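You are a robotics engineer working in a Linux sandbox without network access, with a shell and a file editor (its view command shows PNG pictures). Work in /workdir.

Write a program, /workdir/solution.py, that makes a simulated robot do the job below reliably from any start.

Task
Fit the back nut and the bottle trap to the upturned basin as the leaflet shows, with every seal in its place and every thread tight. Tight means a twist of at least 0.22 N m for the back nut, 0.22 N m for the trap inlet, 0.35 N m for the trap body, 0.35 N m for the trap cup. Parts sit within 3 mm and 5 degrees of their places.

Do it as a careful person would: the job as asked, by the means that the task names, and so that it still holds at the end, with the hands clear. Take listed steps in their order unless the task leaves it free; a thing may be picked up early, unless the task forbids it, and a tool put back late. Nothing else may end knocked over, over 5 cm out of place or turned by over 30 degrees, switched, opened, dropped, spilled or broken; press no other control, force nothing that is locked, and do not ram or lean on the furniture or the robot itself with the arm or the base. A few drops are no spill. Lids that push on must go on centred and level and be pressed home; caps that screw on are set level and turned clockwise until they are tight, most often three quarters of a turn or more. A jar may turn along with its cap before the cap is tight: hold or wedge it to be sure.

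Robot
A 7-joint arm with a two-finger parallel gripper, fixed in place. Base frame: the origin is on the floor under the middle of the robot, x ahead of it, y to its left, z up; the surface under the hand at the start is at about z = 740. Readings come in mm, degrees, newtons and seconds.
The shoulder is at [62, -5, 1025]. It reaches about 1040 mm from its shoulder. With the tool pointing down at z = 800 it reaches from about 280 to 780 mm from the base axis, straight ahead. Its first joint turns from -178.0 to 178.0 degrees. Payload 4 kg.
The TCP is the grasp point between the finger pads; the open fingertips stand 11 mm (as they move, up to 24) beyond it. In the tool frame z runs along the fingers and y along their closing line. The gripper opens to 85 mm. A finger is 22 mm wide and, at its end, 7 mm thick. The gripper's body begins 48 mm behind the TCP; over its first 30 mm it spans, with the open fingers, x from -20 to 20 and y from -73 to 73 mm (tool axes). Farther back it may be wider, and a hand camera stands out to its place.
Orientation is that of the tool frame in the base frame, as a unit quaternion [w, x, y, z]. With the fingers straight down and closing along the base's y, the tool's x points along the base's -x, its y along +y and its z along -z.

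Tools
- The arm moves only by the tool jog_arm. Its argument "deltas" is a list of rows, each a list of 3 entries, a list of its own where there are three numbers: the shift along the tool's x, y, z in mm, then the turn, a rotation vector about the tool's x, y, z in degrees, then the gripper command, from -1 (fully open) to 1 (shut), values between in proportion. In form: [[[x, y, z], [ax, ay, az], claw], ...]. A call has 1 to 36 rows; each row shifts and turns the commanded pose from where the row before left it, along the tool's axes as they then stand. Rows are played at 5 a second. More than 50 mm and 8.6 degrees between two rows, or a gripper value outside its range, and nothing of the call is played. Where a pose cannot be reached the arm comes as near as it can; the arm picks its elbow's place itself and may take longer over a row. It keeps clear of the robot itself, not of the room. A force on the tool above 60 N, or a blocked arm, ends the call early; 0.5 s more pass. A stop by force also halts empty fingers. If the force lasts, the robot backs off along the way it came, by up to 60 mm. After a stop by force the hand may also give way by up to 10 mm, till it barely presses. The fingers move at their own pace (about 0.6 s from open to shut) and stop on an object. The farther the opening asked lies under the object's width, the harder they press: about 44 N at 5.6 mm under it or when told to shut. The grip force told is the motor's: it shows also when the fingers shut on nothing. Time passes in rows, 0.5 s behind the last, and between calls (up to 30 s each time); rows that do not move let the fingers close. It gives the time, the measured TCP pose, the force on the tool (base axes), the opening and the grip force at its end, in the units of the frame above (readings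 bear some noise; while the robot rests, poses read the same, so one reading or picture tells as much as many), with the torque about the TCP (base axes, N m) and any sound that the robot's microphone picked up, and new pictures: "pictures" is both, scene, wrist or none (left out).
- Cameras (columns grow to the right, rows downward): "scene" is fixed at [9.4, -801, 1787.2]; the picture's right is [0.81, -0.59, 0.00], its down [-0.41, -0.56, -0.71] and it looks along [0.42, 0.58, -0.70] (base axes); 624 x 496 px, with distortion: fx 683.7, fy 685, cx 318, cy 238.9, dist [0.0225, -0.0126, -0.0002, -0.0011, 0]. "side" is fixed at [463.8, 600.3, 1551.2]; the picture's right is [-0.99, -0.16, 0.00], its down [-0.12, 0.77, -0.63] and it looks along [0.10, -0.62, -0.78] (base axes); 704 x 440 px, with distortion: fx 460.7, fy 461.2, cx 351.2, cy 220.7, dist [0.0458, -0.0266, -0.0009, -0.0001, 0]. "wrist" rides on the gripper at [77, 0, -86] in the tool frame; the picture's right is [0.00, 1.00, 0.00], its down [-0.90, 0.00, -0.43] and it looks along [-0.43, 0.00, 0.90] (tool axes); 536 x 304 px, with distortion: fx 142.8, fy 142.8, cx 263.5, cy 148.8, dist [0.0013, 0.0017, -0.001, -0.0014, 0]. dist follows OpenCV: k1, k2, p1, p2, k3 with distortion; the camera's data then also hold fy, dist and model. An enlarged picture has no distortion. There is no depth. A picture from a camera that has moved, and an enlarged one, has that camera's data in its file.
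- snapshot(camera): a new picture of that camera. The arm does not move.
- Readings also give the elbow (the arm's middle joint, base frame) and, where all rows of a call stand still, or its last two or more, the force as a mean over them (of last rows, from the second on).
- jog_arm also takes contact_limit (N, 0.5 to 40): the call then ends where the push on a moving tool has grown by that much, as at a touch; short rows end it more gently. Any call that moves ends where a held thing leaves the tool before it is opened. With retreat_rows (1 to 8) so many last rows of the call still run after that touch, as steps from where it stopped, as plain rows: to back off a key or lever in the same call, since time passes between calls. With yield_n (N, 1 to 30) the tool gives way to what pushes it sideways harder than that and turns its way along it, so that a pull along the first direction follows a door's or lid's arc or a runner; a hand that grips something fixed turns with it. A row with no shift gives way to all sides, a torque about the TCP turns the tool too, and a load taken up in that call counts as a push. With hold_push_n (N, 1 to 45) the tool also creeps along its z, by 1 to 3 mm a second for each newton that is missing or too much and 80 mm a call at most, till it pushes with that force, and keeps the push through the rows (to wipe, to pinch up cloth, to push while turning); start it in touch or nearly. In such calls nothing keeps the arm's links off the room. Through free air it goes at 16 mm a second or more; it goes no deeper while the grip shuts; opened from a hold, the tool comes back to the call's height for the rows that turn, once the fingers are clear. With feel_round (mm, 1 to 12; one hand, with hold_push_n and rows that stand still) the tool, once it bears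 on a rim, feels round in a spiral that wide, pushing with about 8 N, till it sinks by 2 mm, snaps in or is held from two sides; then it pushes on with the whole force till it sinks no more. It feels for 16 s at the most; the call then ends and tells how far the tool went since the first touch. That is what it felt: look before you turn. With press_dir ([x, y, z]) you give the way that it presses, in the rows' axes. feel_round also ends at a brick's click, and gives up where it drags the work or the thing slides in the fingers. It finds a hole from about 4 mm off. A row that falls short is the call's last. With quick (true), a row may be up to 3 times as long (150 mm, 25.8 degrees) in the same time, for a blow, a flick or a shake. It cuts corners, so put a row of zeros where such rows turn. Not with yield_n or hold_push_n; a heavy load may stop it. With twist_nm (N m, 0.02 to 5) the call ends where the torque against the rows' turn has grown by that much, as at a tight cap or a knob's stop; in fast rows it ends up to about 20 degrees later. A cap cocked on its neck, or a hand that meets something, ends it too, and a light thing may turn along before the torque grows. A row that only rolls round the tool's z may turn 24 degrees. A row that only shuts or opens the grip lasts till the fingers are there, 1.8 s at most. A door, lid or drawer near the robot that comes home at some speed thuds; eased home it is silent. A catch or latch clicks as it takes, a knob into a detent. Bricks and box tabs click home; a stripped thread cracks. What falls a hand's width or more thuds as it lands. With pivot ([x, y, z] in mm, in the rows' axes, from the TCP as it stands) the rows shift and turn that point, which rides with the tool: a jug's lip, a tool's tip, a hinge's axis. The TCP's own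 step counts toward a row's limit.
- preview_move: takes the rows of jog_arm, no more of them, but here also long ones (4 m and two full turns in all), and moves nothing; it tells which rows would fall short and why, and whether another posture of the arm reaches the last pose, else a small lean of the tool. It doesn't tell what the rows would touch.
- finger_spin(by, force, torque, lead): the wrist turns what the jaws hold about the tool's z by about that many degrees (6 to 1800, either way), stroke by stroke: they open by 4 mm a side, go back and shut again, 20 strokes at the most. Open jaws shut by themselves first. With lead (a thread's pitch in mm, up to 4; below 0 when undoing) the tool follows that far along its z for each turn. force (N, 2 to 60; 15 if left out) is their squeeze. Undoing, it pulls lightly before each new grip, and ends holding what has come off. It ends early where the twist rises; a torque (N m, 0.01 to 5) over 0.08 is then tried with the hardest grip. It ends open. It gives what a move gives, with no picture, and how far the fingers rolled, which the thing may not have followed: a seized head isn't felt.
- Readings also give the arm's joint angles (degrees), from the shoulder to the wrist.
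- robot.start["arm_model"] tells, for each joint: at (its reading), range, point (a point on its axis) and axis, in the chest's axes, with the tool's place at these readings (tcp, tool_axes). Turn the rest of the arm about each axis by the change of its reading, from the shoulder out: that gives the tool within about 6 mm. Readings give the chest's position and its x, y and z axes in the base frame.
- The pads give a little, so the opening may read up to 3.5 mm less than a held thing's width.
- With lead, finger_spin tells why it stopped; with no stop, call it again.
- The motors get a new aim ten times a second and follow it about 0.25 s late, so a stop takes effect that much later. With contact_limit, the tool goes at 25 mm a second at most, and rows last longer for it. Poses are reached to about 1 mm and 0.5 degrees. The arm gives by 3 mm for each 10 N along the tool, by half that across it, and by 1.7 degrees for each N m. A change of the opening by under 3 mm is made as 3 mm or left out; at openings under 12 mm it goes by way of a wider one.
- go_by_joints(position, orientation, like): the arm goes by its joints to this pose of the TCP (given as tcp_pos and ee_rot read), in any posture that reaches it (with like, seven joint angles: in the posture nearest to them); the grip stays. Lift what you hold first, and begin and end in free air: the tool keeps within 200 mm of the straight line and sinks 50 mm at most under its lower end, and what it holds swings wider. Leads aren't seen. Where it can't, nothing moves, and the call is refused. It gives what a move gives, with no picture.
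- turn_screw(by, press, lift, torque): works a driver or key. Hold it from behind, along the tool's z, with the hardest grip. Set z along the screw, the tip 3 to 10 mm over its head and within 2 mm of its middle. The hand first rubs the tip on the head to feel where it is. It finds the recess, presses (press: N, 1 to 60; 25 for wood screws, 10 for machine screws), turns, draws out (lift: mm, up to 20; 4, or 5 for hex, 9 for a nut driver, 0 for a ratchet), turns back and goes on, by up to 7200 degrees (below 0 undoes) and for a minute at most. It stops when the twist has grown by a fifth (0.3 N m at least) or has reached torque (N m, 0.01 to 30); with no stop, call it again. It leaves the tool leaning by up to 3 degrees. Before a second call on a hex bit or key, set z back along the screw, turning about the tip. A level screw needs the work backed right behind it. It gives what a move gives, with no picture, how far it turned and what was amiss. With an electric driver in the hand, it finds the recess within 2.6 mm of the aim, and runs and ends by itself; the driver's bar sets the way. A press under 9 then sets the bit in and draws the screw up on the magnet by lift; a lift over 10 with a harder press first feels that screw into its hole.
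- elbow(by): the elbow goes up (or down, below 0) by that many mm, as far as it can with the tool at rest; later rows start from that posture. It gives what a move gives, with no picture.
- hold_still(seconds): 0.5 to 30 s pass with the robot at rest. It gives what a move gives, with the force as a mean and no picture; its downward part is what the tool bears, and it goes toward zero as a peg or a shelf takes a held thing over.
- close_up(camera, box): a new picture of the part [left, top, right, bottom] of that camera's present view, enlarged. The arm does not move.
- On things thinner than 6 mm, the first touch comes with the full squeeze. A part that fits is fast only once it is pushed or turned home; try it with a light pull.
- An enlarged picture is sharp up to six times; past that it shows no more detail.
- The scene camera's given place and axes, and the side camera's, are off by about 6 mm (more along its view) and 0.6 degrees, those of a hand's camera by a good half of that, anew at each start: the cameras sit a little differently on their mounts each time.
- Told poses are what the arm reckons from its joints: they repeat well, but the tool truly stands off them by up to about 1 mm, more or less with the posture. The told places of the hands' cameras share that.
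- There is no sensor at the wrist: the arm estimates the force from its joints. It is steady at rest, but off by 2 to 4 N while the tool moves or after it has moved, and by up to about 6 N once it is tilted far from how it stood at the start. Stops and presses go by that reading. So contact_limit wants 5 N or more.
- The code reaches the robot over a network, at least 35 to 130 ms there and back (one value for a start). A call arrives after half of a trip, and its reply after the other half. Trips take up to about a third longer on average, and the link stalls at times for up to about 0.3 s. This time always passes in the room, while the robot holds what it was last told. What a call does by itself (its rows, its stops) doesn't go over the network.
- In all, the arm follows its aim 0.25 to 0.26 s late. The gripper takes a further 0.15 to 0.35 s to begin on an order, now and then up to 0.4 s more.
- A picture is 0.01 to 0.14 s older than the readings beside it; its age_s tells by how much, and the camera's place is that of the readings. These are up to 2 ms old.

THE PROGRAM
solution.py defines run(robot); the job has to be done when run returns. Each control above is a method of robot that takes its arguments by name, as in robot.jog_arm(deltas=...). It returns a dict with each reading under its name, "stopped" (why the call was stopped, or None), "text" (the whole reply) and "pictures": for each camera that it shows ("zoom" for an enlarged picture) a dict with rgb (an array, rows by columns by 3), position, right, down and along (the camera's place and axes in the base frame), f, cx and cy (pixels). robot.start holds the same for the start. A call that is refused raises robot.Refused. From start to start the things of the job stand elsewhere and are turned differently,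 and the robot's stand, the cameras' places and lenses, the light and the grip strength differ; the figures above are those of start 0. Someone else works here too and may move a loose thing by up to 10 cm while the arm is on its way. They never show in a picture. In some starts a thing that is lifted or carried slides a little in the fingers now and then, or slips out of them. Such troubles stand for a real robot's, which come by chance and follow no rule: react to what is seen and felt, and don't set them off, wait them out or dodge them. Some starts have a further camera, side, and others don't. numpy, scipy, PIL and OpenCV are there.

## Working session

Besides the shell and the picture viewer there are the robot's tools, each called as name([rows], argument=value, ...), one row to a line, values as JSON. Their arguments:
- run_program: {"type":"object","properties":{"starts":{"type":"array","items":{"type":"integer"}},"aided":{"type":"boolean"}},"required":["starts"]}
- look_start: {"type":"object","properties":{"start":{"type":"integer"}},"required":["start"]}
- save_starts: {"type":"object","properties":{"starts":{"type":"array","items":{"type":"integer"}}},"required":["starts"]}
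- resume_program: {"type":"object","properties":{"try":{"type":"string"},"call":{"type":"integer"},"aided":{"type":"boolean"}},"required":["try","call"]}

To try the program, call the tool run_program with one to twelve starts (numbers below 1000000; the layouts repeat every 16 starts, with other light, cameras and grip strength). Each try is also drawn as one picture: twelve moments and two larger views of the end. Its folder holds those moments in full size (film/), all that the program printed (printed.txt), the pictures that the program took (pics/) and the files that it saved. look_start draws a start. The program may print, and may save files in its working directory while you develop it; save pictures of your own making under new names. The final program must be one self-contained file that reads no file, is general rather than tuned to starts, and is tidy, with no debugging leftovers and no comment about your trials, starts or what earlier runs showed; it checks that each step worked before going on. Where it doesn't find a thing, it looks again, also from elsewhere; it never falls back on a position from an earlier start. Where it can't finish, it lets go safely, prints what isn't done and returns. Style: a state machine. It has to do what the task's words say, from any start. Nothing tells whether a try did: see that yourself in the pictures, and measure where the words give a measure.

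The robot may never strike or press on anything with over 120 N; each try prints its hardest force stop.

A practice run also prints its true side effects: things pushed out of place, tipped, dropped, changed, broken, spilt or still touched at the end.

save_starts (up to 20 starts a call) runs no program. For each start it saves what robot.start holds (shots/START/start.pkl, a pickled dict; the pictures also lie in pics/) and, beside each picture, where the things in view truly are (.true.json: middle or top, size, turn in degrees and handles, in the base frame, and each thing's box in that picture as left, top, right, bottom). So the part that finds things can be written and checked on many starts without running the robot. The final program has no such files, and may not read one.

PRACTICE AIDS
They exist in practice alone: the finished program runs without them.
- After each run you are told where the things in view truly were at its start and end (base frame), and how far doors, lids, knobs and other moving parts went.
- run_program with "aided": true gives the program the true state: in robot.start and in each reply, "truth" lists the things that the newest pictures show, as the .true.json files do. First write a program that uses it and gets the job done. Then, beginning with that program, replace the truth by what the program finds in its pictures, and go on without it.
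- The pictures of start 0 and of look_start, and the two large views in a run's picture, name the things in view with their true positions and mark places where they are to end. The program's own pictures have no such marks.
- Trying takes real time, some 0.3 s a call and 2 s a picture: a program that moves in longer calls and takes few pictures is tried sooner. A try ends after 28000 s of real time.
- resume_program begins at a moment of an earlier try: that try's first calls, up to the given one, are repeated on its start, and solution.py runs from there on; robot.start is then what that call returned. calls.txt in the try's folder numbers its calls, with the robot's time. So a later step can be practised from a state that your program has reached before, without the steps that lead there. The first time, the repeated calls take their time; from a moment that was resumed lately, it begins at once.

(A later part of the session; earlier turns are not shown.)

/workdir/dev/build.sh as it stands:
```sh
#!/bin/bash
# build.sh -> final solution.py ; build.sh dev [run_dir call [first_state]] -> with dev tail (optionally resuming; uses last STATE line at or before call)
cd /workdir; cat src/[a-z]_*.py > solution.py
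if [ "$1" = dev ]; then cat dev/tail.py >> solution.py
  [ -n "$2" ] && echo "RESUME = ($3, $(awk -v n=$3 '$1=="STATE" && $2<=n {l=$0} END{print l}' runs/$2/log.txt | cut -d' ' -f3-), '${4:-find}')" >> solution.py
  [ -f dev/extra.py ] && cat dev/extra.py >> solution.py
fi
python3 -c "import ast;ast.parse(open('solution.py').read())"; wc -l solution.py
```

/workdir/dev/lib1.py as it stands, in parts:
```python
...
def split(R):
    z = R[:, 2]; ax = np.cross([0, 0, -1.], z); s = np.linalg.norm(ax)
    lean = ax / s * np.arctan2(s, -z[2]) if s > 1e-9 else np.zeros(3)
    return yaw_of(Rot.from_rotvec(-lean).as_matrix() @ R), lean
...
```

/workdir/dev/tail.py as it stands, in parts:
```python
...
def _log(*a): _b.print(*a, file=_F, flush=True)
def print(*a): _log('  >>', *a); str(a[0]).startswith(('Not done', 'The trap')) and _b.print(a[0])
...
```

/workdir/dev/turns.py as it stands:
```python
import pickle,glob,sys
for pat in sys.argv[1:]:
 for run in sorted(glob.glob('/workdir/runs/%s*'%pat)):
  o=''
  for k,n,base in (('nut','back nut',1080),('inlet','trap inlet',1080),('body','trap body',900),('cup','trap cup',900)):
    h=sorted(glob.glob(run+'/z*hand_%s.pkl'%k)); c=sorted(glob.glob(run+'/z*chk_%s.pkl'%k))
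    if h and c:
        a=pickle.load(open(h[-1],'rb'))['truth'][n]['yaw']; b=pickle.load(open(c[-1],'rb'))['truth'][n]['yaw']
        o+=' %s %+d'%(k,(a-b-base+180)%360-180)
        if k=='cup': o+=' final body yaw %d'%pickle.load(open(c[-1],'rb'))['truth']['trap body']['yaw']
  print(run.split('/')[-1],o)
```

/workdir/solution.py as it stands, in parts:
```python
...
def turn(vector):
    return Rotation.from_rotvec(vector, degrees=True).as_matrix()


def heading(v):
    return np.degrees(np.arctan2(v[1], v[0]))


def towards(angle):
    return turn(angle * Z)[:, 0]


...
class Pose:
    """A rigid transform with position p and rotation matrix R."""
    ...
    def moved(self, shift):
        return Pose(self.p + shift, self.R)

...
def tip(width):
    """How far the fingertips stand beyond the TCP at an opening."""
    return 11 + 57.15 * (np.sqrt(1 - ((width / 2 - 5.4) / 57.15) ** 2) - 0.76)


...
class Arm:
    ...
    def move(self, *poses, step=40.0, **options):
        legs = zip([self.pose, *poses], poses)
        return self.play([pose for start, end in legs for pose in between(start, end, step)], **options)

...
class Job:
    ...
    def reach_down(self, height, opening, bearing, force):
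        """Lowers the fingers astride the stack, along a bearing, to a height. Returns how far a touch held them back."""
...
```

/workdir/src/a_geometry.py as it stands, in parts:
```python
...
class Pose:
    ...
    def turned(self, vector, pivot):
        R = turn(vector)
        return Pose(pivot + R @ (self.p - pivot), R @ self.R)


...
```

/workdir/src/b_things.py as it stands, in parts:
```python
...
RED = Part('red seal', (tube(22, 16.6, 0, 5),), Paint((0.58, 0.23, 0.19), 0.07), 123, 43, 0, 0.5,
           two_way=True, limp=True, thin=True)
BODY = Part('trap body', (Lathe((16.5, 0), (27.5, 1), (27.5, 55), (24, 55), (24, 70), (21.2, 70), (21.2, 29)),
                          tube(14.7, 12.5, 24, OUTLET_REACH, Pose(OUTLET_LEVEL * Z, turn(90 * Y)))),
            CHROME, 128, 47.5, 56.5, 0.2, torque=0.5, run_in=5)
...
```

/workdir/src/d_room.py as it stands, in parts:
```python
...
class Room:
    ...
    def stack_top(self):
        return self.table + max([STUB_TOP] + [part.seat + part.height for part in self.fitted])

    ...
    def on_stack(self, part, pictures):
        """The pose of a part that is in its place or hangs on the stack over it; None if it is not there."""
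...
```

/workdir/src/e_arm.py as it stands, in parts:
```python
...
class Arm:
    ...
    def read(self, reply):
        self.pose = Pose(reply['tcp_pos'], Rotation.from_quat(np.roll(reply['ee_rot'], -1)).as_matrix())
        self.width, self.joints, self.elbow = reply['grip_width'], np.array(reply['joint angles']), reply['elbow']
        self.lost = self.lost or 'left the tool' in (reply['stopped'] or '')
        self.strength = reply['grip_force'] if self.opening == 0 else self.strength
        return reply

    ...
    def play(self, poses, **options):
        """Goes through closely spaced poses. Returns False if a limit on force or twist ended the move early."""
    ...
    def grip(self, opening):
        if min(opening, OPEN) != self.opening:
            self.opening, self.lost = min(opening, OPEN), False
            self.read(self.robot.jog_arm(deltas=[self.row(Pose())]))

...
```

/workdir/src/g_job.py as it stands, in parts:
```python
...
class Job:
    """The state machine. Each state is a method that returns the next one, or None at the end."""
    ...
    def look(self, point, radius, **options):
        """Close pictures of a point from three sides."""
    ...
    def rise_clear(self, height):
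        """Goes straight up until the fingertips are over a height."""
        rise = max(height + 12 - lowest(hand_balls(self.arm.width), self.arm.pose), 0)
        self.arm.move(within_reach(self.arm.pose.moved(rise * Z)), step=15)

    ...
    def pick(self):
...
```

```bash
cd /workdir; cat > dev/extra.py <<'E'

def _tr(tag):
    x = _S[0].snapshot(camera='wrist'); T = _S[0].truth; A = _S[1].arm
    _log('  TR', tag, [(k[:8], T[k]['centre'], T[k]['tilt'], T[k]['yaw']) for k in ('red seal', 'trap body') if k in T], 'tcp', A.pose.p, 'j7 %.0f' % A.joints[6], 'w', A.width)
def _look(self):
    A, R = self.arm, self.room
    for by in (-840, -200):
        r = A.read(self.robot.finger_spin(by=by, force=40, lead=-2.0)); _log(r['text'][:900].replace('\n', ' | '))
        _tr('undone')
    A.opening = A.width
    A.grip(62)
    A.play([A.pose.turned(-np.sign(A.joints[6]) * angle * Z, A.pose.p) for angle in np.arange(8, abs(A.joints[6]) - 110, 8)])
    self.rise_clear(R.stack_top() + 80)
    goal = R.goal(BODY)
    pose = R.on_stack(BODY, self.look(goal @ BODY.middle + 10 * Z, 55, distance=200, slant=40))
    R.loose[BODY] = pose
    gf = self.planner.grasp_to_fit
    self.planner.grasp_to_fit = lambda part: None
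    nxt = self.pick()
    self.planner.grasp_to_fit = gf
    _tr('picked')
    nxt()
    _tr('set down')
    del R.fitted[RED]
    return self.check
Job.lookx = _look
_f = Job.find
def _find(self):
    _tr('find')
    return None if self.part is BODY else _f(self)
Job.find = _find
E
dev/build.sh dev 075_start139 621 lookx
```

```text
1890 solution.py
```

resume_program(try="075_start139", call=621, aided=true)

```text
start 139: the program ran to its end; ended at 2379 s after 316 calls; force stops 0; side effects: none; picture: runs/081_start139/film.png
truly, at the start (base frame, mm): thick black washer middle [550.0, 118.0, 764.0], turned -95.0 degrees; white washer middle [648.0, 210.0, 762.0], turned -95.0 degrees; blue seal middle [412.0, 13.0, 745.0], turned -29.0 degrees; red seal middle [559.0, 218.0, 762.0], turned -95.0 degrees; dip tube middle [581.0, -334.0, 770.0], turned -115.0 degrees; green seal middle [729.0, 103.0, 762.0], turned -95.0 degrees; back nut middle [427.0, 178.0, 747.0], turned -154.0 degrees; trap inlet middle [490.0, -332.0, 763.0], turned -39.0 degrees; trap body middle [752.0, -415.0, 767.0], turned 168.0 degrees; trap cup middle [440.0, -65.0, 764.0], turned 2.0 degrees; seal board middle [644.0, 160.0, 751.0], turned -95.0 degrees
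truly, at the end (base frame, mm): thick black washer middle [618.0, -149.0, 814.0], turned -126.0 degrees; white washer middle [617.0, -149.0, 820.0], turned -96.0 degrees; blue seal middle [618.0, -150.0, 853.0], turned -33.0 degrees; red seal middle [613.0, -146.0, 866.0], turned -108.0 degrees; dip tube middle [581.0, -334.0, 770.0], turned -115.0 degrees; green seal middle [727.0, 105.0, 762.0], turned -95.0 degrees; back nut middle [618.0, -150.0, 829.0], turned -166.0 degrees; trap inlet middle [618.0, -150.0, 866.0], turned -41.0 degrees; trap body middle [407.0, -253.0, 775.0], turned -165.0 degrees; trap cup middle [366.0, -60.0, 764.0], turned -4.0 degrees
Not done: red seal, trap body, dip tube, green seal, trap cup
calls 936 clock 2378 cpu 167
```

```bash
cd /workdir; grep -v STATE runs/081_start139/log.txt | cut -c1-330 | head -50
```

```text
     ! finger_spin  ['fingers rolled: -761.0']
clock: 1746.3 | tcp_pos: [618.7, -149.7, 951.8] | ee_rot: [-0.002, 0.098, 0.995, -0.002] | contact_force: [0.1, 0.8, 0.4] | mean force: [0.06, 0.81, 0.35] | moment: [-0.17, 0.04, 0.18] | grip_width: 70.8 | grip_force: 0.1 | joint angles: [-32.3, 46.3, -38.6, 63.1, 27.6, 79.2, 166.5] | elbow: [310.7, -166.1, 1318.9] | chest posit
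  TR undone [('red seal', [613.0, -146.0, 865.0], 0, -108.0), ('trap bod', [627.0, -158.0, 907.0], 0, -41.0)] tcp [ 618.7 -149.7  951.8] j7 166 w 70.8
     ! finger_spin  ['fingers rolled: -200.0']
clock: 1783.7 | tcp_pos: [619.0, -150.1, 952.6] | ee_rot: [0.004, 0.997, 0.076, -0.002] | contact_force: [-0.1, 0.8, 0.2] | mean force: [-0.09, 0.88, 0.02] | moment: [-0.3, -0.05, 0.21] | grip_width: 70.8 | grip_force: 0.1 | joint angles: [-15.4, 40.9, -1.0, 63.9, 1.2, 75.3, 23.1] | elbow: [323.9, -78.0, 1343.0] | chest position
  TR undone [('red seal', [613.0, -146.0, 865.0], 0, -108.0), ('trap bod', [608.0, -146.0, 908.0], 0, 158.0)] tcp [ 619.  -150.1  952.6] j7 23 w 70.8
    z001 on_stack [ 0.3 -0.4  4.7] 0.39 err[ 0.4 -1.2 -0.4] tilt0/0 yaw159/158
#634 t1796 PICK body w85.2 tries0 g0
    grasp pitch 0 open 63 lean 0 -> [ 418.6 -251.   739.9] tilt 0 lean 0
    z002 confirm True [0.1 0.1 0. ] 0.40 err[ 0.4 -1.1 -0.4] tilt0/0 yaw159/158
    feel left [-0.2  0.   0.4]
  TR picked [('red seal', [613.0, -146.0, 865.0], 0, -108.0), ('trap bod', [608.0, -147.0, 933.0], 0, 158.0)] tcp [ 619.5 -151.3  975.7] j7 -45 w 48.8
#644 t1837 SET_DOWN body w48.8 tries0 g0
    feel left [ 0.2 -0.2 -4.1]
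  TR set down [('red seal', [613.0, -146.0, 865.0], 0, -108.0), ('trap bod', [407.0, -253.0, 775.0], 0, -165.0)] tcp [ 418.1 -250.4  868. ] j7 10 w 63.2
#652 t1847 CHECK red w63.2 tries1 g0
    z003 on_stack [-5.2  4.4 -0.2] 0.41 err[ 0.4 -0.6  0.2] tilt0/0
#659 t1856 CENTRE red w85.2 tries2 g0
    feel left [ 0.7  0.2 -0.3]
#671 t1881 CHECK red w54.0 tries2 g0
    z004 on_stack [-5.   4.2 -0.4] 0.41 err[ 0.6 -0.7  0. ] tilt0/0
#678 t1890 CENTRE red w84.8 tries3 g0
    feel left [-0.5  0.  -0.2]
#690 t1915 CHECK red w54.4 tries3 g0
    z005 on_stack [-5.   4.4 -0.2] 0.41 err[ 0.6 -0.6  0.2] tilt1/0
#697 t1924 PRESS red w85.2 tries4 g0
    feel left [-0.5  0.1  0.3]
#705 t1942 CHECK red w40.8 tries4 g0
    z006 on_stack [-5.2  4.4 -0.3] 0.42 err[ 0.4 -0.6  0.2] tilt1/0
#712 t1952 CENTRE red w85.2 tries5 g0
    feel left [ 0.2 -0.5 -0.1]
#724 t1974 CHECK red w54.0 tries5 g0
    z007 on_stack [-5.   4.3  0. ] 0.42 err[ 0.6 -0.7  0.5] tilt1/0
#731 t1984 CENTRE red w84.8 tries6 g0
    feel left [ 1.1 -0.5  0.4]
#743 t2008 CHECK red w54.0 tries6 g0
    z008 on_stack [-5.   4.3 -0.3] 0.41 err[ 0.5 -0.6 -0.9] tilt1/0
#750 t2018 PRESS red w85.2 tries7 g0
    feel left [ 0.3  0.6 -0.5]
#758 t2038 CHECK red w40.8 tries7 g0
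    z009 on_stack [-5.1  4.2 -0.1] 0.41 err[ 0.5 -0.8  0.3] tilt1/0
#765 t2048 PICK red w85.2 tries8 g0
    grasp pitch 0 open 19 lean 1 
    z010 confirm True [-0.2  0.2  0. ] 0.30 err[ 0.4 -0.6  0.3] tilt1/0
    feel left [ -0.8  -1.  -21. ]
  >> red seal: pick: the fingers met something on the way in
#771 t2065 RECOVER red w19.6 tries9 g0
#771 t2065 LET_GO red w19.6 tries9 g0
  TR find [('red seal', [613.0, -146.0, 865.0], 0, -108.0), ('trap bod', [407.0, -253.0, 775.0], 0, -165.0)] tcp [ 623.7 -160.   954.7] j7 55 w 25.6
#774 t2068 FIND red w25.6 tries9 g0
```

```bash
cd /workdir; cat > dev/extra.py <<'E'

def _tr(tag):
    x = _S[0].snapshot(camera='wrist'); T = _S[0].truth; A = _S[1].arm
    _log('  TR', tag, [(k[:8], T[k]['centre'], T[k]['tilt'], T[k]['yaw']) for k in ('red seal',) if k in T], 'tcp', A.pose.p, 'w', A.width)
    return np.linalg.norm(np.array(T['red seal']['centre']) - (613, -146, 865.5)) > 3
def _look(self):
    A, R = self.arm, self.room
    del R.fitted[RED]; R.loose[BODY] = Pose((418, -251, 740), turn(-165 * Z))
    seat = R.goal(RED).p[2]; b = heading((-5.1, 4.3))
    self.reach_down(seat + 0.3 + tip(40) - tip(70), 70, b, 8)
    for w in (52, 46, 40, 0):
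        A.grip(w); _tr('A %d' % w)
    A.grip(64); self.rise_clear(R.stack_top() + 10)
    if _tr('A'): return
    self.reach_down(seat + 0.3 + tip(70) - tip(70), 70, b, 8)
    p = A.pose
    A.move(p.moved(-24 * towards(b)), step=3, contact_limit=38); _tr('B pushed')
    A.move(p, step=5); self.rise_clear(R.stack_top() + 10)
    if _tr('B'): return
    self.reach_down(seat + 0.3 + tip(40) - tip(64), 64, b + 90, 8)
    A.move(A.pose.moved(6.7 * towards(b)), step=5)
    A.grip(0); _tr('C shut')
    A.move(A.pose.moved(32 * Z), step=3); _tr('C up')
    A.grip(60); self.rise_clear(R.stack_top() + 30); _tr('C')
Job.lookx = _look
E
dev/build.sh dev 075_start139 652 lookx; sed -i 's/^RESUME = (652, \(.*\)$/RESUME = (652, \1/' solution.py; grep -o "'fitted': [0-9]*}, 'lookx'" solution.py;  dev/build.sh dev 075_start139 621 lookx; grep -o "'fitted': [0-9]*}, 'lookx'" solution.py
```

```text
1884 solution.py
'fitted': 7}, 'lookx'
1884 solution.py
'fitted': 6}, 'lookx'
```

resume_program(try="081_start139", call=653, aided=true)

```text
start 139: the program ran to its end; ended at 2441 s after 324 calls; force stops 0; side effects: none; picture: runs/082_start139/film.png
truly, at the start (base frame, mm): thick black washer middle [550.0, 118.0, 764.0], turned -95.0 degrees; white washer middle [648.0, 210.0, 762.0], turned -95.0 degrees; blue seal middle [412.0, 13.0, 745.0], turned -29.0 degrees; red seal middle [559.0, 218.0, 762.0], turned -95.0 degrees; dip tube middle [581.0, -334.0, 770.0], turned -115.0 degrees; green seal middle [729.0, 103.0, 762.0], turned -95.0 degrees; back nut middle [427.0, 178.0, 747.0], turned -154.0 degrees; trap inlet middle [490.0, -332.0, 763.0], turned -39.0 degrees; trap body middle [752.0, -415.0, 767.0], turned 168.0 degrees; trap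 cup middle [440.0, -65.0, 764.0], turned 2.0 degrees; seal board middle [644.0, 160.0, 751.0], turned -95.0 degrees
truly, at the end (base frame, mm): thick black washer middle [618.0, -149.0, 814.0], turned -126.0 degrees; white washer middle [617.0, -149.0, 820.0], turned -96.0 degrees; blue seal middle [618.0, -150.0, 853.0], turned -33.0 degrees; red seal middle [613.0, -146.0, 866.0], turned -108.0 degrees; dip tube middle [581.0, -334.0, 770.0], turned -115.0 degrees; green seal middle [727.0, 105.0, 762.0], turned -95.0 degrees; back nut middle [618.0, -150.0, 829.0], turned -166.0 degrees; trap inlet middle [618.0, -150.0, 866.0], turned -41.0 degrees; trap body middle [407.0, -253.0, 775.0], turned -165.0 degrees; trap cup middle [366.0, -60.0, 764.0], turned -4.0 degrees
Not done: red seal, trap body, dip tube, green seal, trap cup
calls 945 clock 2441 cpu 136
```

```bash
cd /workdir; grep -v STATE runs/082_start139/log.txt | cut -c1-200 | head -24
```

```text
    feel left [-0.4 -0.4 -0.9]
  TR A 52 [('red seal', [613.0, -146.0, 865.0], 0, -109.0)] tcp [ 618.6 -150.2  887.9] w 52.8
  TR A 46 [('red seal', [613.0, -146.0, 865.0], 0, -109.0)] tcp [ 619.2 -151.5  889.3] w 46.0
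  TR A 40 [('red seal', [613.0, -145.0, 865.0], 0, -108.0)] tcp [ 618.4 -150.4  889.9] w 40.4
  TR A 0 [('red seal', [613.0, -145.0, 865.0], 0, -108.0)] tcp [ 618.6 -150.3  891.1] w 30.8
  TR A [('red seal', [613.0, -146.0, 865.0], 0, -108.0)] tcp [ 618.5 -150.9  926.6] w 64.4
    feel left [-0.1 -0.7  0.2]
  TR B pushed [('red seal', [613.0, -146.0, 865.0], 0, -108.0)] tcp [ 626.6 -155.9  875. ] w 74.8
  TR B [('red seal', [613.0, -146.0, 866.0], 0, -108.0)] tcp [ 629.2 -160.1  932.4] w 70.8
    feel left [-0.5  1.3  0.5]
  TR C shut [('red seal', [613.0, -146.0, 866.0], 0, -108.0)] tcp [ 615.1 -147.   886.3] w 43.2
     ! jog_arm  ['stopped in row 10: the held thing left the tool; the commanded pose is now the measured one']
  >> red seal: _look: stopped in row 10: the held thing left the tool; the commanded pose is now the measured one
#659 t1894 RECOVER red w32.0 tries1 g1
#659 t1894 LET_GO red w32.0 tries1 g1
#661 t1897 CHECK red w38.0 tries1 g0
    z001 on_stack [-5.2  4.2 -0.2] 0.41 err[ 0.4 -0.7 -0.8] tilt0/0
#668 t1906 CENTRE red w85.2 tries2 g0
    feel left [ 0.  -0.1  0.5]
#680 t1930 CHECK red w54.0 tries2 g0
    z002 on_stack [-4.9  4.4  0.1] 0.42 err[ 0.7 -0.5 -0.5] tilt1/0
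#687 t1939 CENTRE red w84.8 tries3 g0
    feel left [ 0.7 -0.4  0.6]
#699 t1964 CHECK red w54.4 tries3 g0
```

```bash
cd /workdir; rm dev/extra.py; for r in runs/072_start1* runs/075_start1*; do echo -n "$(basename $r) "; grep -A0 "    cal " $r/log.txt | tail -1 | tr -d '\n'; python3 - "$r" <<'E'
import re,sys,numpy as np
s=open(sys.argv[1]+'/log.txt').read()
e=[list(map(float,m.split())) for m in re.findall(r'on_stack .*?err\[([^\]]*)\]',s)]
print('  stack err',np.median(e,0).round(1))
E
done; grep -v STATE runs/075_start137/log.txt | head -12 | cut -c1-200
```

```text
072_start116     cal 7 [ 618.2 -151.   854.5] [-1.4  0.2  4.8] [-0.1  0.   0.2] 0.23  stack err [ 0.2 -1.4  0.4]
072_start117     cal 7 [ 617.5 -149.3  855. ] [ 0.2  0.8 -2.5] [ 0.1 -0.1 -0.2] 0.29  stack err [-0.6  0.6  1.4]
072_start118     cal 7 [717.9 -49.9 854.2] [-0.8 -1.  -3.2] [ 0.3 -0.2 -0.1] 0.30  stack err [ 0.  -0.4  0.6]
072_start119     cal 7 [ 618.6 -150.2  854.9] [ 1.  -1.2 -0.6] [0.4 0.1 0.2] 0.16  stack err [ 0.8 -0.6  0.4]
072_start120     cal 7 [668.7   0.1 854.9] [ 2.5 -1.9  1.1] [ 0.1 -0.1 -0.3] 0.09  stack err [ 0.8 -0.2 -0.1]
072_start121     cal 7 [717.5 -98.9 854.8] [-2.5  1.3  6.1] [-0.1  0.   0.2] 0.19  stack err [-0.6  0.9  0.7]
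072_start122     cal 7 [618.1 -99.5 854. ] [-1.7 -0.9  3. ] [ 0.4 -0.3  0. ] 0.18  stack err [0.2 0.3 0. ]
072_start123     cal 7 [ 617.1 -151.1  854.6] [5.6 1.2 6.2] [-0.1 -0.3  0. ] 0.18  stack err [-1.2 -1.2  0. ]
072_start124     cal 7 [617.8 -99.4 854.5] [-0.6  1.1  0.6] [0.  0.4 0.3] 0.15  stack err [0.1 0.8 0.3]
072_start125     cal 7 [ 669.5 -100.3  854.7] [-1.6 -1.2  3.2] [ 0.5 -0.3 -0.1] 0.26  stack err [ 1.6 -0.3  0.7]
072_start126     cal 7 [ 618.2 -100.   854.3] [-0.6 -1.1 -4.2] [ 0.1  0.1 -0.3] 0.10  stack err [ 0.   0.  -0.4]
072_start127     cal 7 [718.2  -0.4 854.4] [1.3 2.6 5.6] [-0.1 -0.1 -0.1] 0.19  stack err [ 0.2 -0.6  0. ]
075_start128     cal 7 [718.5 -49.2 853.9] [2.1 1.  1.3] [-0.1 -0.4  0.3] 0.23  stack err [ 0.3  0.9 -0.3]
075_start129     cal 7 [ 618.4 -100.9  855.1] [ 0.5  1.1 10.5] [0.1 0.4 0.4] 0.13  stack err [ 0.3 -1.1  0.2]
075_start130     cal 7 [617.4 -49.2 854.5] [ 1.4 -2.5 -5.8] [ 0.1 -0.1 -0. ] 0.20  stack err [-0.4  0.5  0.2]
075_start131     cal 7 [618.7 -48.9 855.2] [-0.4 -0.3  6.1] [-0.4 -0.   0.3] 0.17  stack err [0.7 1.2 0.4]
075_start132     cal 7 [ 619.4 -149.3  854.8] [ 1.4  0.7 -0.2] [0.1 0.1 0. ] 0.31  stack err [1.4 0.5 0.8]
075_start133     cal 7 [ 617.6 -149.6  854.7] [ 1.1 -2.6  4.1] [-0.1 -0.5 -0. ] 0.19  stack err [-0.6  0.3  0.4]
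075_start134     cal 7 [718.  -50.5 854.9] [-0.5  1.  -0.5] [ 0.2  0.2 -0.1] 0.14  stack err [-0.2 -1.   0.6]
075_start135     cal 7 [ 619.3 -149.5  854.8] [-0.9 -3.1 -5.6] [ 0.6  0.2 -0. ] 0.14  stack err [1.2 0.2 0.2]
075_start136     cal 7 [667.5   0.1 854.2] [ 3.1 -0.5  1. ] [ 0.1 -0.2 -0.1] 0.14  stack err [-0.5 -0.2  0. ]
075_start137     cal 7 [717.1 -99.2 853.5] [0.2 1.7 1. ] [ 0.  -0.6  0.2] 0.17  stack err [-0.8  0.9 -1.1]
075_start138     cal 7 [618.4 -98.7 854.6] [ 0.9 -0.9  3.1] [ 0.1 -0.4 -0.5] 0.11  stack err [ 0.6  1.2 -0.2]
075_start139     cal 7 [ 618.6 -151.   854.6] [ 5.2 -0.5  0.5] [-0.1  0.1  0.1] 0.23  stack err [ 0.8 -1.2  0.2]
#0 t0 BEGIN black w85.2 tries0 g0
#1 t4 SURVEY black w85.2 tries0 g0
#11 t16 CALIBRATE black w85.2 tries0 g0
     ! elbow  ['out of reach, approached as far as the arm can: row 1']
    cal 7 [717.1 -99.2 854.7] [ 0.1  2.2 -0. ] [ 0.  -0.6  0.2] 0.16
    feel left [-0.3  0.2 -8.8]
    cal 7 [717.1 -99.2 853.5] [0.2 1.7 1. ] [ 0.  -0.6  0.2] 0.17
#33 t64 SEARCH black w32.0 tries0 g0
    z001 board [576.8 177.1 738.8]
    z002 recognise black [494.8 117.2 758.8] 0.59 err[-1.2  0.2 -1.2] tilt0/0
    z003 recognise white [571.6 227.5 758.8] 0.68 err[-1.4  0.5 -1.2] tilt0/0
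    z004 recognise nut [710.8 221.1 747.6] 0.28 err[-1.4  0.2 -2.1] tilt14/20
```

```bash
cd /workdir; grep -l crack runs/*/log.txt runs/*/printed.txt 2>/dev/null; grep -h "heard" runs/07[25]*/log.txt | grep -o "heard: [a-z ,]*" | sort | uniq -c; for r in runs/07[25]_start*; do grep -h "CARRY nut" $r/log.txt | head -1 | awk '{printf "%s ", $NF}'; done; echo; python3 dev/turns.py 075; awk 'length>135 {print FILENAME": "FNR": "length}' src/*.py; python3 -m pyflakes --version 2>&1 | head -1
```

```text
      7 heard: thud
g44 g34 g43 g36 g29 g33 g30 g31 g28 g41 g38 g35 g22 g36 g22 g35 g23 g36 g26 g35 g28 g37 g22 g30 
075_start128  nut -4 inlet +1 body +10 cup +13 final body yaw -90
075_start129  nut -4 inlet +2 body +13 cup +16 final body yaw -91
075_start130  nut -2 inlet +1 body +12 cup +12 final body yaw -91
075_start131  nut -1 inlet -2 body +11 cup +13 final body yaw -89
075_start132  nut -2 inlet -1 body +9 cup +13 final body yaw -90
075_start133  nut +3 inlet -3 body +13 cup +13 final body yaw -89
075_start134  nut -1 inlet +1 body +10 cup +12 final body yaw -89
075_start135  nut -1 inlet +2 body +11 cup +13 final body yaw -89
075_start136  nut -2 inlet -9 body +9 cup +14 final body yaw -89
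075_start137  nut +0 inlet +3 body +14 cup +13 final body yaw -89
075_start138  nut -2 inlet +0 body +9 cup +18 final body yaw -89
075_start139  nut -1 inlet +2 body +11 cup +15 final body yaw -93
python3.13: No module named pyflakes
```

```bash
cd /workdir; dev/build.sh; python3 - <<'E'
import ast,re,collections
s=open('/workdir/solution.py').read(); t=ast.parse(s)
defs=set()
for n in ast.walk(t):
    if isinstance(n,(ast.FunctionDef,ast.ClassDef)): defs.add(n.name)
    if isinstance(n,ast.Name) and isinstance(n.ctx,ast.Store): defs.add(n.id)
    if isinstance(n,ast.Attribute) and isinstance(n.ctx,ast.Store): defs.add(n.attr)
    if isinstance(n,ast.arg): defs.add(n.arg)
words=collections.Counter(re.findall(r'[A-Za-z_]\w*',s))
print([d for d in defs if words[d]<2 and not d.startswith('__')])
for f in ast.walk(t):
    if isinstance(f,ast.FunctionDef):
        st={n.id for n in ast.walk(f) if isinstance(n,ast.Name) and isinstance(n.ctx,ast.Store)}|{a.arg for a in f.args.args}
        ld={n.id for n in ast.walk(f) if isinstance(n,ast.Name) and isinstance(n.ctx,ast.Load)}
        if st-ld-{'_','self'}: print(f.name,st-ld-{'_','self'})
print(max(map(len,s.split('\n'))), sum(len(l)>130 for l in s.split('\n')))
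print(re.findall(r'.*(?:open\(|truth|pickle|run 0|start \d).*',s))
E
cp -r src dev/src_083
```

```text
1770 solution.py
[]
edges {'eye'}
134 3
[]
```

run_program(starts=[140,141,142,143,144,145,146,147,148,149,150,151])

```text
start 140: the program ran to its end; ended at 1484 s after 557 calls; force stops 0; side effects: none; picture: runs/083_start140/film.png
truly, at the start (base frame, mm): thick black washer middle [492.0, 199.0, 764.0], turned -108.0 degrees; white washer middle [608.0, 268.0, 762.0], turned -108.0 degrees; blue seal middle [404.0, -18.0, 745.0], turned -128.0 degrees; red seal middle [522.0, 295.0, 762.0], turned -108.0 degrees; dip tube middle [653.0, -561.0, 770.0], turned -115.0 degrees; green seal middle [664.0, 145.0, 762.0], turned -108.0 degrees; back nut middle [627.0, 82.0, 747.0], turned 71.0 degrees; trap inlet middle [460.0, -247.0, 763.0], turned 158.0 degrees; trap body middle [710.0, -377.0, 767.0], turned -148.0 degrees; trap cup middle [609.0, -390.0, 764.0], turned 168.0 degrees
truly, at the end (base frame, mm): thick black washer middle [617.0, -99.0, 814.0], turned -107.0 degrees; white washer middle [618.0, -100.0, 820.0], turned -108.0 degrees; blue seal middle [617.0, -100.0, 853.0], turned -149.0 degrees; red seal middle [618.0, -100.0, 865.0], turned -149.0 degrees; dip tube middle [618.0, -99.0, 927.0], turned -125.0 degrees; green seal middle [618.0, -100.0, 925.0], turned -113.0 degrees; back nut middle [618.0, -100.0, 829.0], turned 36.0 degrees; trap inlet middle [618.0, -100.0, 866.0], turned 152.0 degrees; trap body middle [619.0, -111.0, 903.0], turned -88.0 degrees; trap cup middle [618.0, -100.0, 951.0], turned -27.0 degrees
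blue seal: pick: stopped in row 4: the held thing left the tool; the commanded pose is now the measured one
The trap is fitted.

start 141: the program ran to its end; ended at 1537 s after 585 calls; force stops 0; side effects: none; picture: runs/083_start141/film.png
truly, at the start (base frame, mm): thick black washer middle [484.0, 77.0, 764.0], turned -86.0 degrees; white washer middle [566.0, 184.0, 762.0], turned -86.0 degrees; blue seal middle [490.0, 284.0, 745.0], turned 96.0 degrees; red seal middle [477.0, 177.0, 762.0], turned -86.0 degrees; dip tube middle [627.0, -290.0, 770.0], turned -141.0 degrees; green seal middle [664.0, 91.0, 762.0], turned -86.0 degrees; back nut middle [721.0, 324.0, 747.0], turned 135.0 degrees; trap inlet middle [491.0, -83.0, 763.0], turned -65.0 degrees; trap body middle [660.0, -375.0, 767.0], turned -179.0 degrees; trap cup middle [461.0, -174.0, 764.0], turned -178.0 degrees
truly, at the end (base frame, mm): thick black washer middle [669.0, -100.0, 814.0], turned -102.0 degrees; white washer middle [669.0, -100.0, 820.0], turned -116.0 degrees; blue seal middle [668.0, -99.0, 853.0], turned 94.0 degrees; red seal middle [668.0, -99.0, 865.0], turned -97.0 degrees; dip tube middle [668.0, -100.0, 927.0], turned -149.0 degrees; green seal middle [668.0, -100.0, 925.0], turned -73.0 degrees; back nut middle [668.0, -100.0, 829.0], turned 136.0 degrees; trap inlet middle [668.0, -100.0, 866.0], turned -68.0 degrees; trap body middle [668.0, -111.0, 903.0], turned -90.0 degrees; trap cup middle [668.0, -100.0, 951.0], turned -10.0 degrees
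blue seal: pick: it is no longer where it was seen
The trap is fitted.

start 142: the program ran to its end; ended at 1613 s after 596 calls; force stops 0; side effects: none; picture: runs/083_start142/film.png
truly, at the start (base frame, mm): thick black washer middle [557.0, 134.0, 764.0], turned -82.0 degrees; white washer middle [633.0, 245.0, 762.0], turned -82.0 degrees; blue seal middle [350.0, 174.0, 745.0], turned -127.0 degrees; red seal middle [544.0, 233.0, 762.0], turned -82.0 degrees; dip tube middle [362.0, -179.0, 770.0], turned 69.0 degrees; green seal middle [736.0, 159.0, 762.0], turned -82.0 degrees; back nut middle [744.0, 332.0, 747.0], turned -22.0 degrees; trap inlet middle [470.0, -407.0, 763.0], turned 1.0 degrees; trap body middle [670.0, -461.0, 767.0], turned 174.0 degrees; trap cup middle [679.0, -341.0, 764.0], turned -164.0 degrees
truly, at the end (base frame, mm): thick black washer middle [619.0, -100.0, 814.0], turned -113.0 degrees; white washer middle [618.0, -100.0, 820.0], turned -83.0 degrees; blue seal middle [617.0, -100.0, 853.0], turned -128.0 degrees; red seal middle [617.0, -100.0, 865.0], turned -92.0 degrees; dip tube middle [619.0, -100.0, 927.0], turned 61.0 degrees; green seal middle [618.0, -99.0, 925.0], turned -102.0 degrees; back nut middle [618.0, -100.0, 829.0], turned -70.0 degrees; trap inlet middle [618.0, -100.0, 866.0], turned 28.0 degrees; trap body middle [618.0, -111.0, 903.0], turned -89.0 degrees; trap cup middle [618.0, -100.0, 951.0], turned 3.0 degrees
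green seal: pick: the fingers do not hold it
The trap is fitted.

start 143: the program ran to its end; ended at 1485 s after 555 calls; force stops 0; side effects: none; picture: runs/083_start143/film.png
truly, at the start (base frame, mm): thick black washer middle [614.0, 200.0, 764.0], turned -88.0 degrees; white washer middle [701.0, 303.0, 762.0], turned -88.0 degrees; blue seal middle [529.0, 130.0, 745.0], turned -118.0 degrees; red seal middle [611.0, 300.0, 762.0], turned -88.0 degrees; dip tube middle [749.0, -194.0, 770.0], turned 76.0 degrees; green seal middle [794.0, 206.0, 762.0], turned -88.0 degrees; back nut middle [666.0, 411.0, 747.0], turned -74.0 degrees; trap inlet middle [658.0, -192.0, 763.0], turned 81.0 degrees; trap body middle [524.0, -141.0, 767.0], turned -18.0 degrees; trap cup middle [630.0, -314.0, 764.0], turned -94.0 degrees
truly, at the end (base frame, mm): thick black washer middle [718.0, 0.0, 814.0], turned -89.0 degrees; white washer middle [717.0, 0.0, 820.0], turned -89.0 degrees; blue seal middle [718.0, 0.0, 853.0], turned -135.0 degrees; red seal middle [719.0, 0.0, 865.0], turned -88.0 degrees; dip tube middle [719.0, 0.0, 927.0], turned 69.0 degrees; green seal middle [718.0, 0.0, 925.0], turned -138.0 degrees; back nut middle [718.0, 0.0, 829.0], turned -145.0 degrees; trap inlet middle [718.0, 0.0, 866.0], turned 75.0 degrees; trap body middle [718.0, -11.0, 903.0], turned -88.0 degrees; trap cup middle [718.0, 0.0, 951.0], turned 72.0 degrees
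The trap is fitted.

start 144: the program ran to its end; ended at 1601 s after 600 calls; force stops 0; side effects: none; picture: runs/083_start144/film.png
truly, at the start (base frame, mm): thick black washer middle [571.0, 219.0, 764.0], turned -92.0 degrees; white washer middle [664.0, 316.0, 762.0], turned -92.0 degrees; blue seal middle [475.0, 61.0, 745.0], turned 49.0 degrees; red seal middle [574.0, 319.0, 762.0], turned -92.0 degrees; dip tube middle [512.0, -140.0, 770.0], turned 90.0 degrees; green seal middle [751.0, 213.0, 762.0], turned -92.0 degrees; back nut middle [623.0, 139.0, 747.0], turned 149.0 degrees; trap inlet middle [668.0, -427.0, 763.0], turned -65.0 degrees; trap body middle [571.0, -342.0, 767.0], turned 109.0 degrees; trap cup middle [496.0, -227.0, 764.0], turned -95.0 degrees
truly, at the end (base frame, mm): thick black washer middle [719.0, -50.0, 814.0], turned -91.0 degrees; white washer middle [718.0, -49.0, 820.0], turned -93.0 degrees; blue seal middle [718.0, -49.0, 853.0], turned 48.0 degrees; red seal middle [718.0, -49.0, 865.0], turned -100.0 degrees; dip tube middle [719.0, -50.0, 927.0], turned 103.0 degrees; green seal middle [718.0, -50.0, 925.0], turned -88.0 degrees; back nut middle [718.0, -50.0, 829.0], turned 120.0 degrees; trap inlet middle [718.0, -50.0, 866.0], turned -88.0 degrees; trap body middle [722.0, -61.0, 903.0], turned -71.0 degrees; trap cup middle [718.0, -50.0, 951.0], turned 87.0 degrees
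The trap is fitted.

start 145: the program ran to its end; ended at 2197 s after 789 calls; force stops 0; side effects: none; picture: runs/083_start145/film.png
truly, at the start (base frame, mm): thick black washer middle [532.0, 165.0, 764.0], turned -84.0 degrees; white washer middle [612.0, 274.0, 762.0], turned -84.0 degrees; blue seal middle [720.0, 38.0, 745.0], turned 150.0 degrees; red seal middle [522.0, 265.0, 762.0], turned -84.0 degrees; dip tube middle [453.0, -228.0, 770.0], turned 159.0 degrees; green seal middle [711.0, 184.0, 762.0], turned -84.0 degrees; back nut middle [416.0, 210.0, 747.0], turned -3.0 degrees; trap inlet middle [701.0, -365.0, 763.0], turned -91.0 degrees; trap body middle [510.0, -432.0, 767.0], turned -160.0 degrees; trap cup middle [738.0, -524.0, 764.0], turned -106.0 degrees; seal board middle [617.0, 224.0, 751.0], turned -84.0 degrees
truly, at the end (base frame, mm): thick black washer middle [618.0, -100.0, 814.0], turned -85.0 degrees; white washer middle [618.0, -100.0, 820.0], turned -84.0 degrees; blue seal middle [618.0, -100.0, 853.0], turned 165.0 degrees; red seal middle [618.0, -99.0, 865.0], turned -98.0 degrees; dip tube middle [618.0, -99.0, 927.0], turned -178.0 degrees; green seal middle [617.0, -100.0, 925.0], turned -83.0 degrees; back nut middle [618.0, -100.0, 829.0], turned -60.0 degrees; trap inlet middle [618.0, -100.0, 866.0], turned -96.0 degrees; trap body middle [618.0, -111.0, 903.0], turned -90.0 degrees; trap cup middle [618.0, -100.0, 951.0], turned 62.0 degrees
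trap body: carry: stopped in row 4: the held thing left the tool; the commanded pose is now the measured one
trap body: set_down: stopped in row 31: the held thing left the tool; the commanded pose is now the measured one
trap cup: pick: it is no longer where it was seen
trap cup: carry: stopped in row 4: the held thing left the tool; the commanded pose is now the measured one
The trap is fitted.

start 146: the program ran to its end; ended at 1634 s after 604 calls; force stops 0; side effects: none; picture: runs/083_start146/film.png
truly, at the start (base frame, mm): thick black washer middle [429.0, 154.0, 764.0], turned -97.0 degrees; white washer middle [531.0, 243.0, 762.0], turned -97.0 degrees; blue seal middle [702.0, 109.0, 745.0], turned -62.0 degrees; red seal middle [441.0, 254.0, 762.0], turned -97.0 degrees; dip tube middle [575.0, -218.0, 770.0], turned 67.0 degrees; green seal middle [608.0, 133.0, 762.0], turned -97.0 degrees; back nut middle [680.0, 203.0, 754.0], turned 10.0 degrees; trap inlet middle [711.0, -253.0, 763.0], turned 134.0 degrees; trap body middle [581.0, -336.0, 767.0], turned -171.0 degrees; trap cup middle [494.0, -214.0, 764.0], turned -104.0 degrees
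truly, at the end (base frame, mm): thick black washer middle [618.0, -51.0, 814.0], turned -113.0 degrees; white washer middle [618.0, -50.0, 820.0], turned -112.0 degrees; blue seal middle [618.0, -50.0, 853.0], turned -64.0 degrees; red seal middle [618.0, -50.0, 865.0], turned -145.0 degrees; dip tube middle [618.0, -50.0, 927.0], turned 73.0 degrees; green seal middle [618.0, -50.0, 925.0], turned -113.0 degrees; back nut middle [618.0, -50.0, 829.0], turned -12.0 degrees; trap inlet middle [618.0, -50.0, 866.0], turned 132.0 degrees; trap body middle [618.0, -61.0, 903.0], turned -90.0 degrees; trap cup middle [618.0, -50.0, 951.0], turned 91.0 degrees
back nut: pick: it is no longer where it was seen
The trap is fitted.

start 147: the program ran to its end; ended at 1431 s after 538 calls; force stops 0; side effects: bt oring on the floor; picture: runs/083_start147/film.png
truly, at the start (base frame, mm): thick black washer middle [518.0, 160.0, 764.0], turned -71.0 degrees; white washer middle [570.0, 284.0, 762.0], turned -71.0 degrees; blue seal middle [765.0, 62.0, 745.0], turned -83.0 degrees; red seal middle [485.0, 255.0, 762.0], turned -71.0 degrees; dip tube middle [698.0, -261.0, 770.0], turned -155.0 degrees; green seal middle [688.0, 220.0, 762.0], turned -71.0 degrees; back nut middle [645.0, 334.0, 759.0], turned -150.0 degrees; trap inlet middle [365.0, -53.0, 763.0], turned 72.0 degrees; trap body middle [468.0, -341.0, 767.0], turned 173.0 degrees; trap cup middle [409.0, -225.0, 764.0], turned 34.0 degrees; seal board middle [586.0, 237.0, 751.0], turned -71.0 degrees
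truly, at the end (base frame, mm): thick black washer middle [618.0, -50.0, 814.0], turned -87.0 degrees; white washer middle [618.0, -50.0, 820.0], turned -87.0 degrees; blue seal middle [618.0, -49.0, 853.0], turned -90.0 degrees; red seal middle [-195.0, -1375.0, 22.0], turned -111.0 degrees; dip tube middle [698.0, -261.0, 770.0], turned -155.0 degrees; green seal middle [688.0, 220.0, 762.0], turned -71.0 degrees; back nut middle [618.0, -50.0, 829.0], turned -150.0 degrees; trap inlet middle [618.0, -50.0, 866.0], turned 70.0 degrees; trap body middle [468.0, -341.0, 767.0], turned 173.0 degrees; trap cup middle [409.0, -225.0, 764.0], turned 34.0 degrees
trap inlet: pick: it is no longer where it was seen
red seal: carry: stopped in row 13: the held thing left the tool; the commanded pose is now the measured one
Not done: red seal, trap body, dip tube, green seal, trap cup

start 148: the program ran to its end; ended at 1731 s after 703 calls; force stops 0; side effects: none; picture: runs/083_start148/film.png
truly, at the start (base frame, mm): thick black washer middle [492.0, 147.0, 764.0], turned -100.0 degrees; white washer middle [597.0, 230.0, 762.0], turned -100.0 degrees; blue seal middle [678.0, 33.0, 745.0], turned 85.0 degrees; red seal middle [509.0, 246.0, 762.0], turned -100.0 degrees; dip tube middle [419.0, -333.0, 770.0], turned -128.0 degrees; green seal middle [669.0, 117.0, 762.0], turned -100.0 degrees; back nut middle [724.0, 262.0, 755.0], turned 134.0 degrees; trap inlet middle [449.0, -252.0, 763.0], turned -152.0 degrees; trap body middle [517.0, -445.0, 767.0], turned -163.0 degrees; trap cup middle [613.0, -337.0, 764.0], turned 76.0 degrees; seal board middle [589.0, 181.0, 751.0], turned -100.0 degrees
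truly, at the end (base frame, mm): thick black washer middle [619.0, -150.0, 814.0], turned -129.0 degrees; white washer middle [617.0, -149.0, 820.0], turned -99.0 degrees; blue seal middle [618.0, -149.0, 853.0], turned 83.0 degrees; red seal middle [618.0, -150.0, 865.0], turned -104.0 degrees; dip tube middle [618.0, -150.0, 927.0], turned -105.0 degrees; green seal middle [618.0, -150.0, 925.0], turned -104.0 degrees; back nut middle [618.0, -150.0, 829.0], turned 106.0 degrees; trap inlet middle [618.0, -150.0, 866.0], turned -171.0 degrees; trap body middle [619.0, -161.0, 903.0], turned -87.0 degrees; trap cup middle [618.0, -150.0, 951.0], turned -117.0 degrees
back nut: pick: it is no longer where it was seen
back nut: carry: stopped in row 5: the held thing left the tool; the commanded pose is now the measured one
back nut: pick: stopped in row 4: the held thing left the tool; the commanded pose is now the measured one
back nut: pick: stopped in row 4: the held thing left the tool; the commanded pose is now the measured one
red seal: carry: stopped in row 8: the held thing left the tool; the commanded pose is now the measured one
The trap is fitted.

start 149: the program ran to its end; ended at 1488 s after 570 calls; force stops 0; side effects: none; picture: runs/083_start149/film.png
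truly, at the start (base frame, mm): thick black washer middle [549.0, 108.0, 764.0], turned -79.0 degrees; white washer middle [619.0, 224.0, 762.0], turned -79.0 degrees; blue seal middle [407.0, -152.0, 745.0], turned 56.0 degrees; red seal middle [530.0, 207.0, 762.0], turned -79.0 degrees; dip tube middle [495.0, -433.0, 770.0], turned -2.0 degrees; green seal middle [726.0, 142.0, 762.0], turned -79.0 degrees; back nut middle [624.0, 140.0, 759.0], turned 64.0 degrees; trap inlet middle [616.0, -578.0, 763.0], turned -140.0 degrees; trap body middle [506.0, -336.0, 767.0], turned -70.0 degrees; trap cup middle [687.0, -338.0, 764.0], turned 147.0 degrees
truly, at the end (base frame, mm): thick black washer middle [617.0, -150.0, 814.0], turned -109.0 degrees; white washer middle [618.0, -150.0, 820.0], turned -80.0 degrees; blue seal middle [618.0, -150.0, 853.0], turned 51.0 degrees; red seal middle [619.0, -150.0, 865.0], turned -83.0 degrees; dip tube middle [618.0, -150.0, 927.0], turned -9.0 degrees; green seal middle [619.0, -150.0, 925.0], turned -104.0 degrees; back nut middle [618.0, -150.0, 829.0], turned 31.0 degrees; trap inlet middle [618.0, -150.0, 866.0], turned -140.0 degrees; trap body middle [618.0, -161.0, 903.0], turned -89.0 degrees; trap cup middle [618.0, -150.0, 951.0], turned -46.0 degrees
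blue seal: pick: it is no longer where it was seen
The trap is fitted.

start 150: the program ran to its end; ended at 1846 s after 625 calls; force stops 0; side effects: none; picture: runs/083_start150/film.png
truly, at the start (base frame, mm): thick black washer middle [533.0, 189.0, 764.0], turned -83.0 degrees; white washer middle [610.0, 300.0, 762.0], turned -83.0 degrees; blue seal middle [659.0, 114.0, 745.0], turned 171.0 degrees; red seal middle [521.0, 288.0, 762.0], turned -83.0 degrees; dip tube middle [672.0, -233.0, 770.0], turned -178.0 degrees; green seal middle [712.0, 212.0, 762.0], turned -83.0 degrees; back nut middle [587.0, 108.0, 747.0], turned 179.0 degrees; trap inlet middle [617.0, -505.0, 763.0], turned -179.0 degrees; trap body middle [528.0, -372.0, 767.0], turned -171.0 degrees; trap cup middle [904.0, -280.0, 764.0], turned -36.0 degrees; seal board middle [616.0, 250.0, 751.0], turned -83.0 degrees
truly, at the end (base frame, mm): thick black washer middle [718.0, -50.0, 814.0], turned -98.0 degrees; white washer middle [718.0, -49.0, 820.0], turned -129.0 degrees; blue seal middle [718.0, -50.0, 853.0], turned 175.0 degrees; red seal middle [718.0, -50.0, 865.0], turned -69.0 degrees; dip tube middle [719.0, -50.0, 927.0], turned -151.0 degrees; green seal middle [719.0, -50.0, 925.0], turned -91.0 degrees; back nut middle [718.0, -50.0, 829.0], turned 151.0 degrees; trap inlet middle [718.0, -50.0, 866.0], turned 175.0 degrees; trap body middle [718.0, -61.0, 903.0], turned -92.0 degrees; trap cup middle [718.0, -50.0, 951.0], turned -164.0 degrees
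The trap is fitted.

start 151: the program ran to its end; ended at 1647 s after 609 calls; force stops 0; side effects: none; picture: runs/083_start151/film.png
truly, at the start (base frame, mm): thick black washer middle [522.0, 51.0, 764.0], turned -92.0 degrees; white washer middle [616.0, 148.0, 762.0], turned -92.0 degrees; blue seal middle [405.0, -72.0, 745.0], turned -76.0 degrees; red seal middle [526.0, 151.0, 762.0], turned -92.0 degrees; dip tube middle [531.0, -320.0, 770.0], turned -102.0 degrees; green seal middle [702.0, 45.0, 762.0], turned -92.0 degrees; back nut middle [492.0, 271.0, 747.0], turned 67.0 degrees; trap inlet middle [460.0, -274.0, 763.0], turned 105.0 degrees; trap body middle [691.0, -422.0, 767.0], turned 104.0 degrees; trap cup middle [507.0, -439.0, 764.0], turned -137.0 degrees
truly, at the end (base frame, mm): thick black washer middle [618.0, -150.0, 814.0], turned -123.0 degrees; white washer middle [619.0, -150.0, 820.0], turned -95.0 degrees; blue seal middle [618.0, -150.0, 853.0], turned -121.0 degrees; red seal middle [618.0, -150.0, 865.0], turned -130.0 degrees; dip tube middle [618.0, -149.0, 927.0], turned -110.0 degrees; green seal middle [619.0, -150.0, 925.0], turned -142.0 degrees; back nut middle [618.0, -150.0, 829.0], turned 66.0 degrees; trap inlet middle [618.0, -150.0, 866.0], turned 100.0 degrees; trap body middle [618.0, -161.0, 903.0], turned -91.0 degrees; trap cup middle [618.0, -150.0, 951.0], turned 26.0 degrees
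The trap is fitted.
```

```bash
cd /workdir; grep -n finger_spin runs/083_start144/calls.txt | cut -d: -f2 | tr '\n' ';'; echo; grep -n finger_spin runs/075_start128/calls.txt | cut -d: -f2| tr '\n' ';'; echo; ls runs/083_start144/pics | wc -l; ls runs/083_start144/pics | grep png | tail -42 | tr '\n' ' '; cat dev/t35.py | head -30
```

```text
208 497.9 s finger_spin;210 524.9 s finger_spin;290 742.7 s finger_spin;292 771.4 s finger_spin;415 1111.4 s finger_spin;417 1137.9 s finger_spin;584 1540.5 s finger_spin;586 1565.2 s finger_spin;
193 471.1 s finger_spin;195 510.3 s finger_spin;275 736.8 s finger_spin;277 791.6 s finger_spin;392 1110.0 s finger_spin;394 1184.3 s finger_spin;537 1551.5 s finger_spin;539 1578.1 s finger_spin;
310
413_zoom.png 427_zoom.png 429_zoom.png 431_zoom.png 435_zoom.png 446_zoom.png 470_zoom.png 472_zoom.png 474_zoom.png 477_zoom.png 479_zoom.png 481_zoom.png 484_zoom.png 495_zoom.png 505_zoom.png 507_zoom.png 509_zoom.png 512_zoom.png 514_zoom.png 516_zoom.png 530_zoom.png 532_zoom.png 534_zoom.png 537_zoom.png 546_zoom.png 553_zoom.png 555_zoom.png 557_zoom.png 572_zoom.png 574_zoom.png 576_zoom.png 596_zoom.png 598_zoom.png 600_zoom.png 602_zoom.png 604_zoom.png 606_zoom.png 609_zoom.png 621_zoom.png 645_zoom.png 647_zoom.png 649_zoom.png exec(open('/workdir/dev/vt.py').read())
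import json
def pic(run,n,corr=Pose()):
    j=json.load(open(f'/workdir/runs/{run}/pics/{n:03d}_zoom.json')); j['rgb']=cv2.imread(f'/workdir/runs/{run}/pics/{n:03d}_zoom.png')[:,:,::-1].copy()
    if 'f' not in j: j['f']=j['fx']
    return Picture(j,corr)
def nums(run): return sorted(int(f[:3]) for f in os.listdir(f'/workdir/runs/{run}/pics') if f.endswith('zoom.png'))
def state(run,call):
    l=[l for l in open(f'/workdir/runs/{run}/log.txt') if l.startswith('STATE') and int(l.split()[1])<=call][-1]
    d=eval(l.split(' ',2)[2]); R=Room(); dec=lambda q:q and Pose(*q)
    R.table,R.white,R.basin,R.leaflet,R.board=d['table'],np.array(d['white']),dec(d['basin']),dec(d['leaflet']),dec(d['board'])
    R.loose={p:dec(d['loose'][p.name]) for p in LEAFLET_ORDER if p.name in d['loose']}; R.fitted={p:R.goal(p) for p in LEAFLET_ORDER[:d['fitted']]}
    return R,dec(d['corr'])
if __name__=='__main__' and len(sys.argv)<2:
    for s in range(100,108):
        run=f'058_start{s}'; R=Room(); R.find_basin([pic(run,n) for n in nums(run)[:5]]); print(s,R.basin.p,heading(R.basin.R[:,0]))
    R,c=state('059_start105',235); R.fitted={p:R.goal(p) for p in LEAFLET_ORDER[:3]}; R.loose.pop(NUT)
    ps=[pic('058_start105',n,c) for n in (302,305,307)]
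    f=R.fit
    def g(*a):
        r=f(*a); print('fit',r.pose@BLUE.middle,r.pose.tilt,r.share,r.length,r.colour); g.r=r; return r
    R.fit=g
    print(R.on_stack(BLUE,ps))
    mont([draw(p,[(BLUE.solids,g.r.pose)],screens=R.stack()) for p in ps],'/workdir/pics/v.png',3,440)
```

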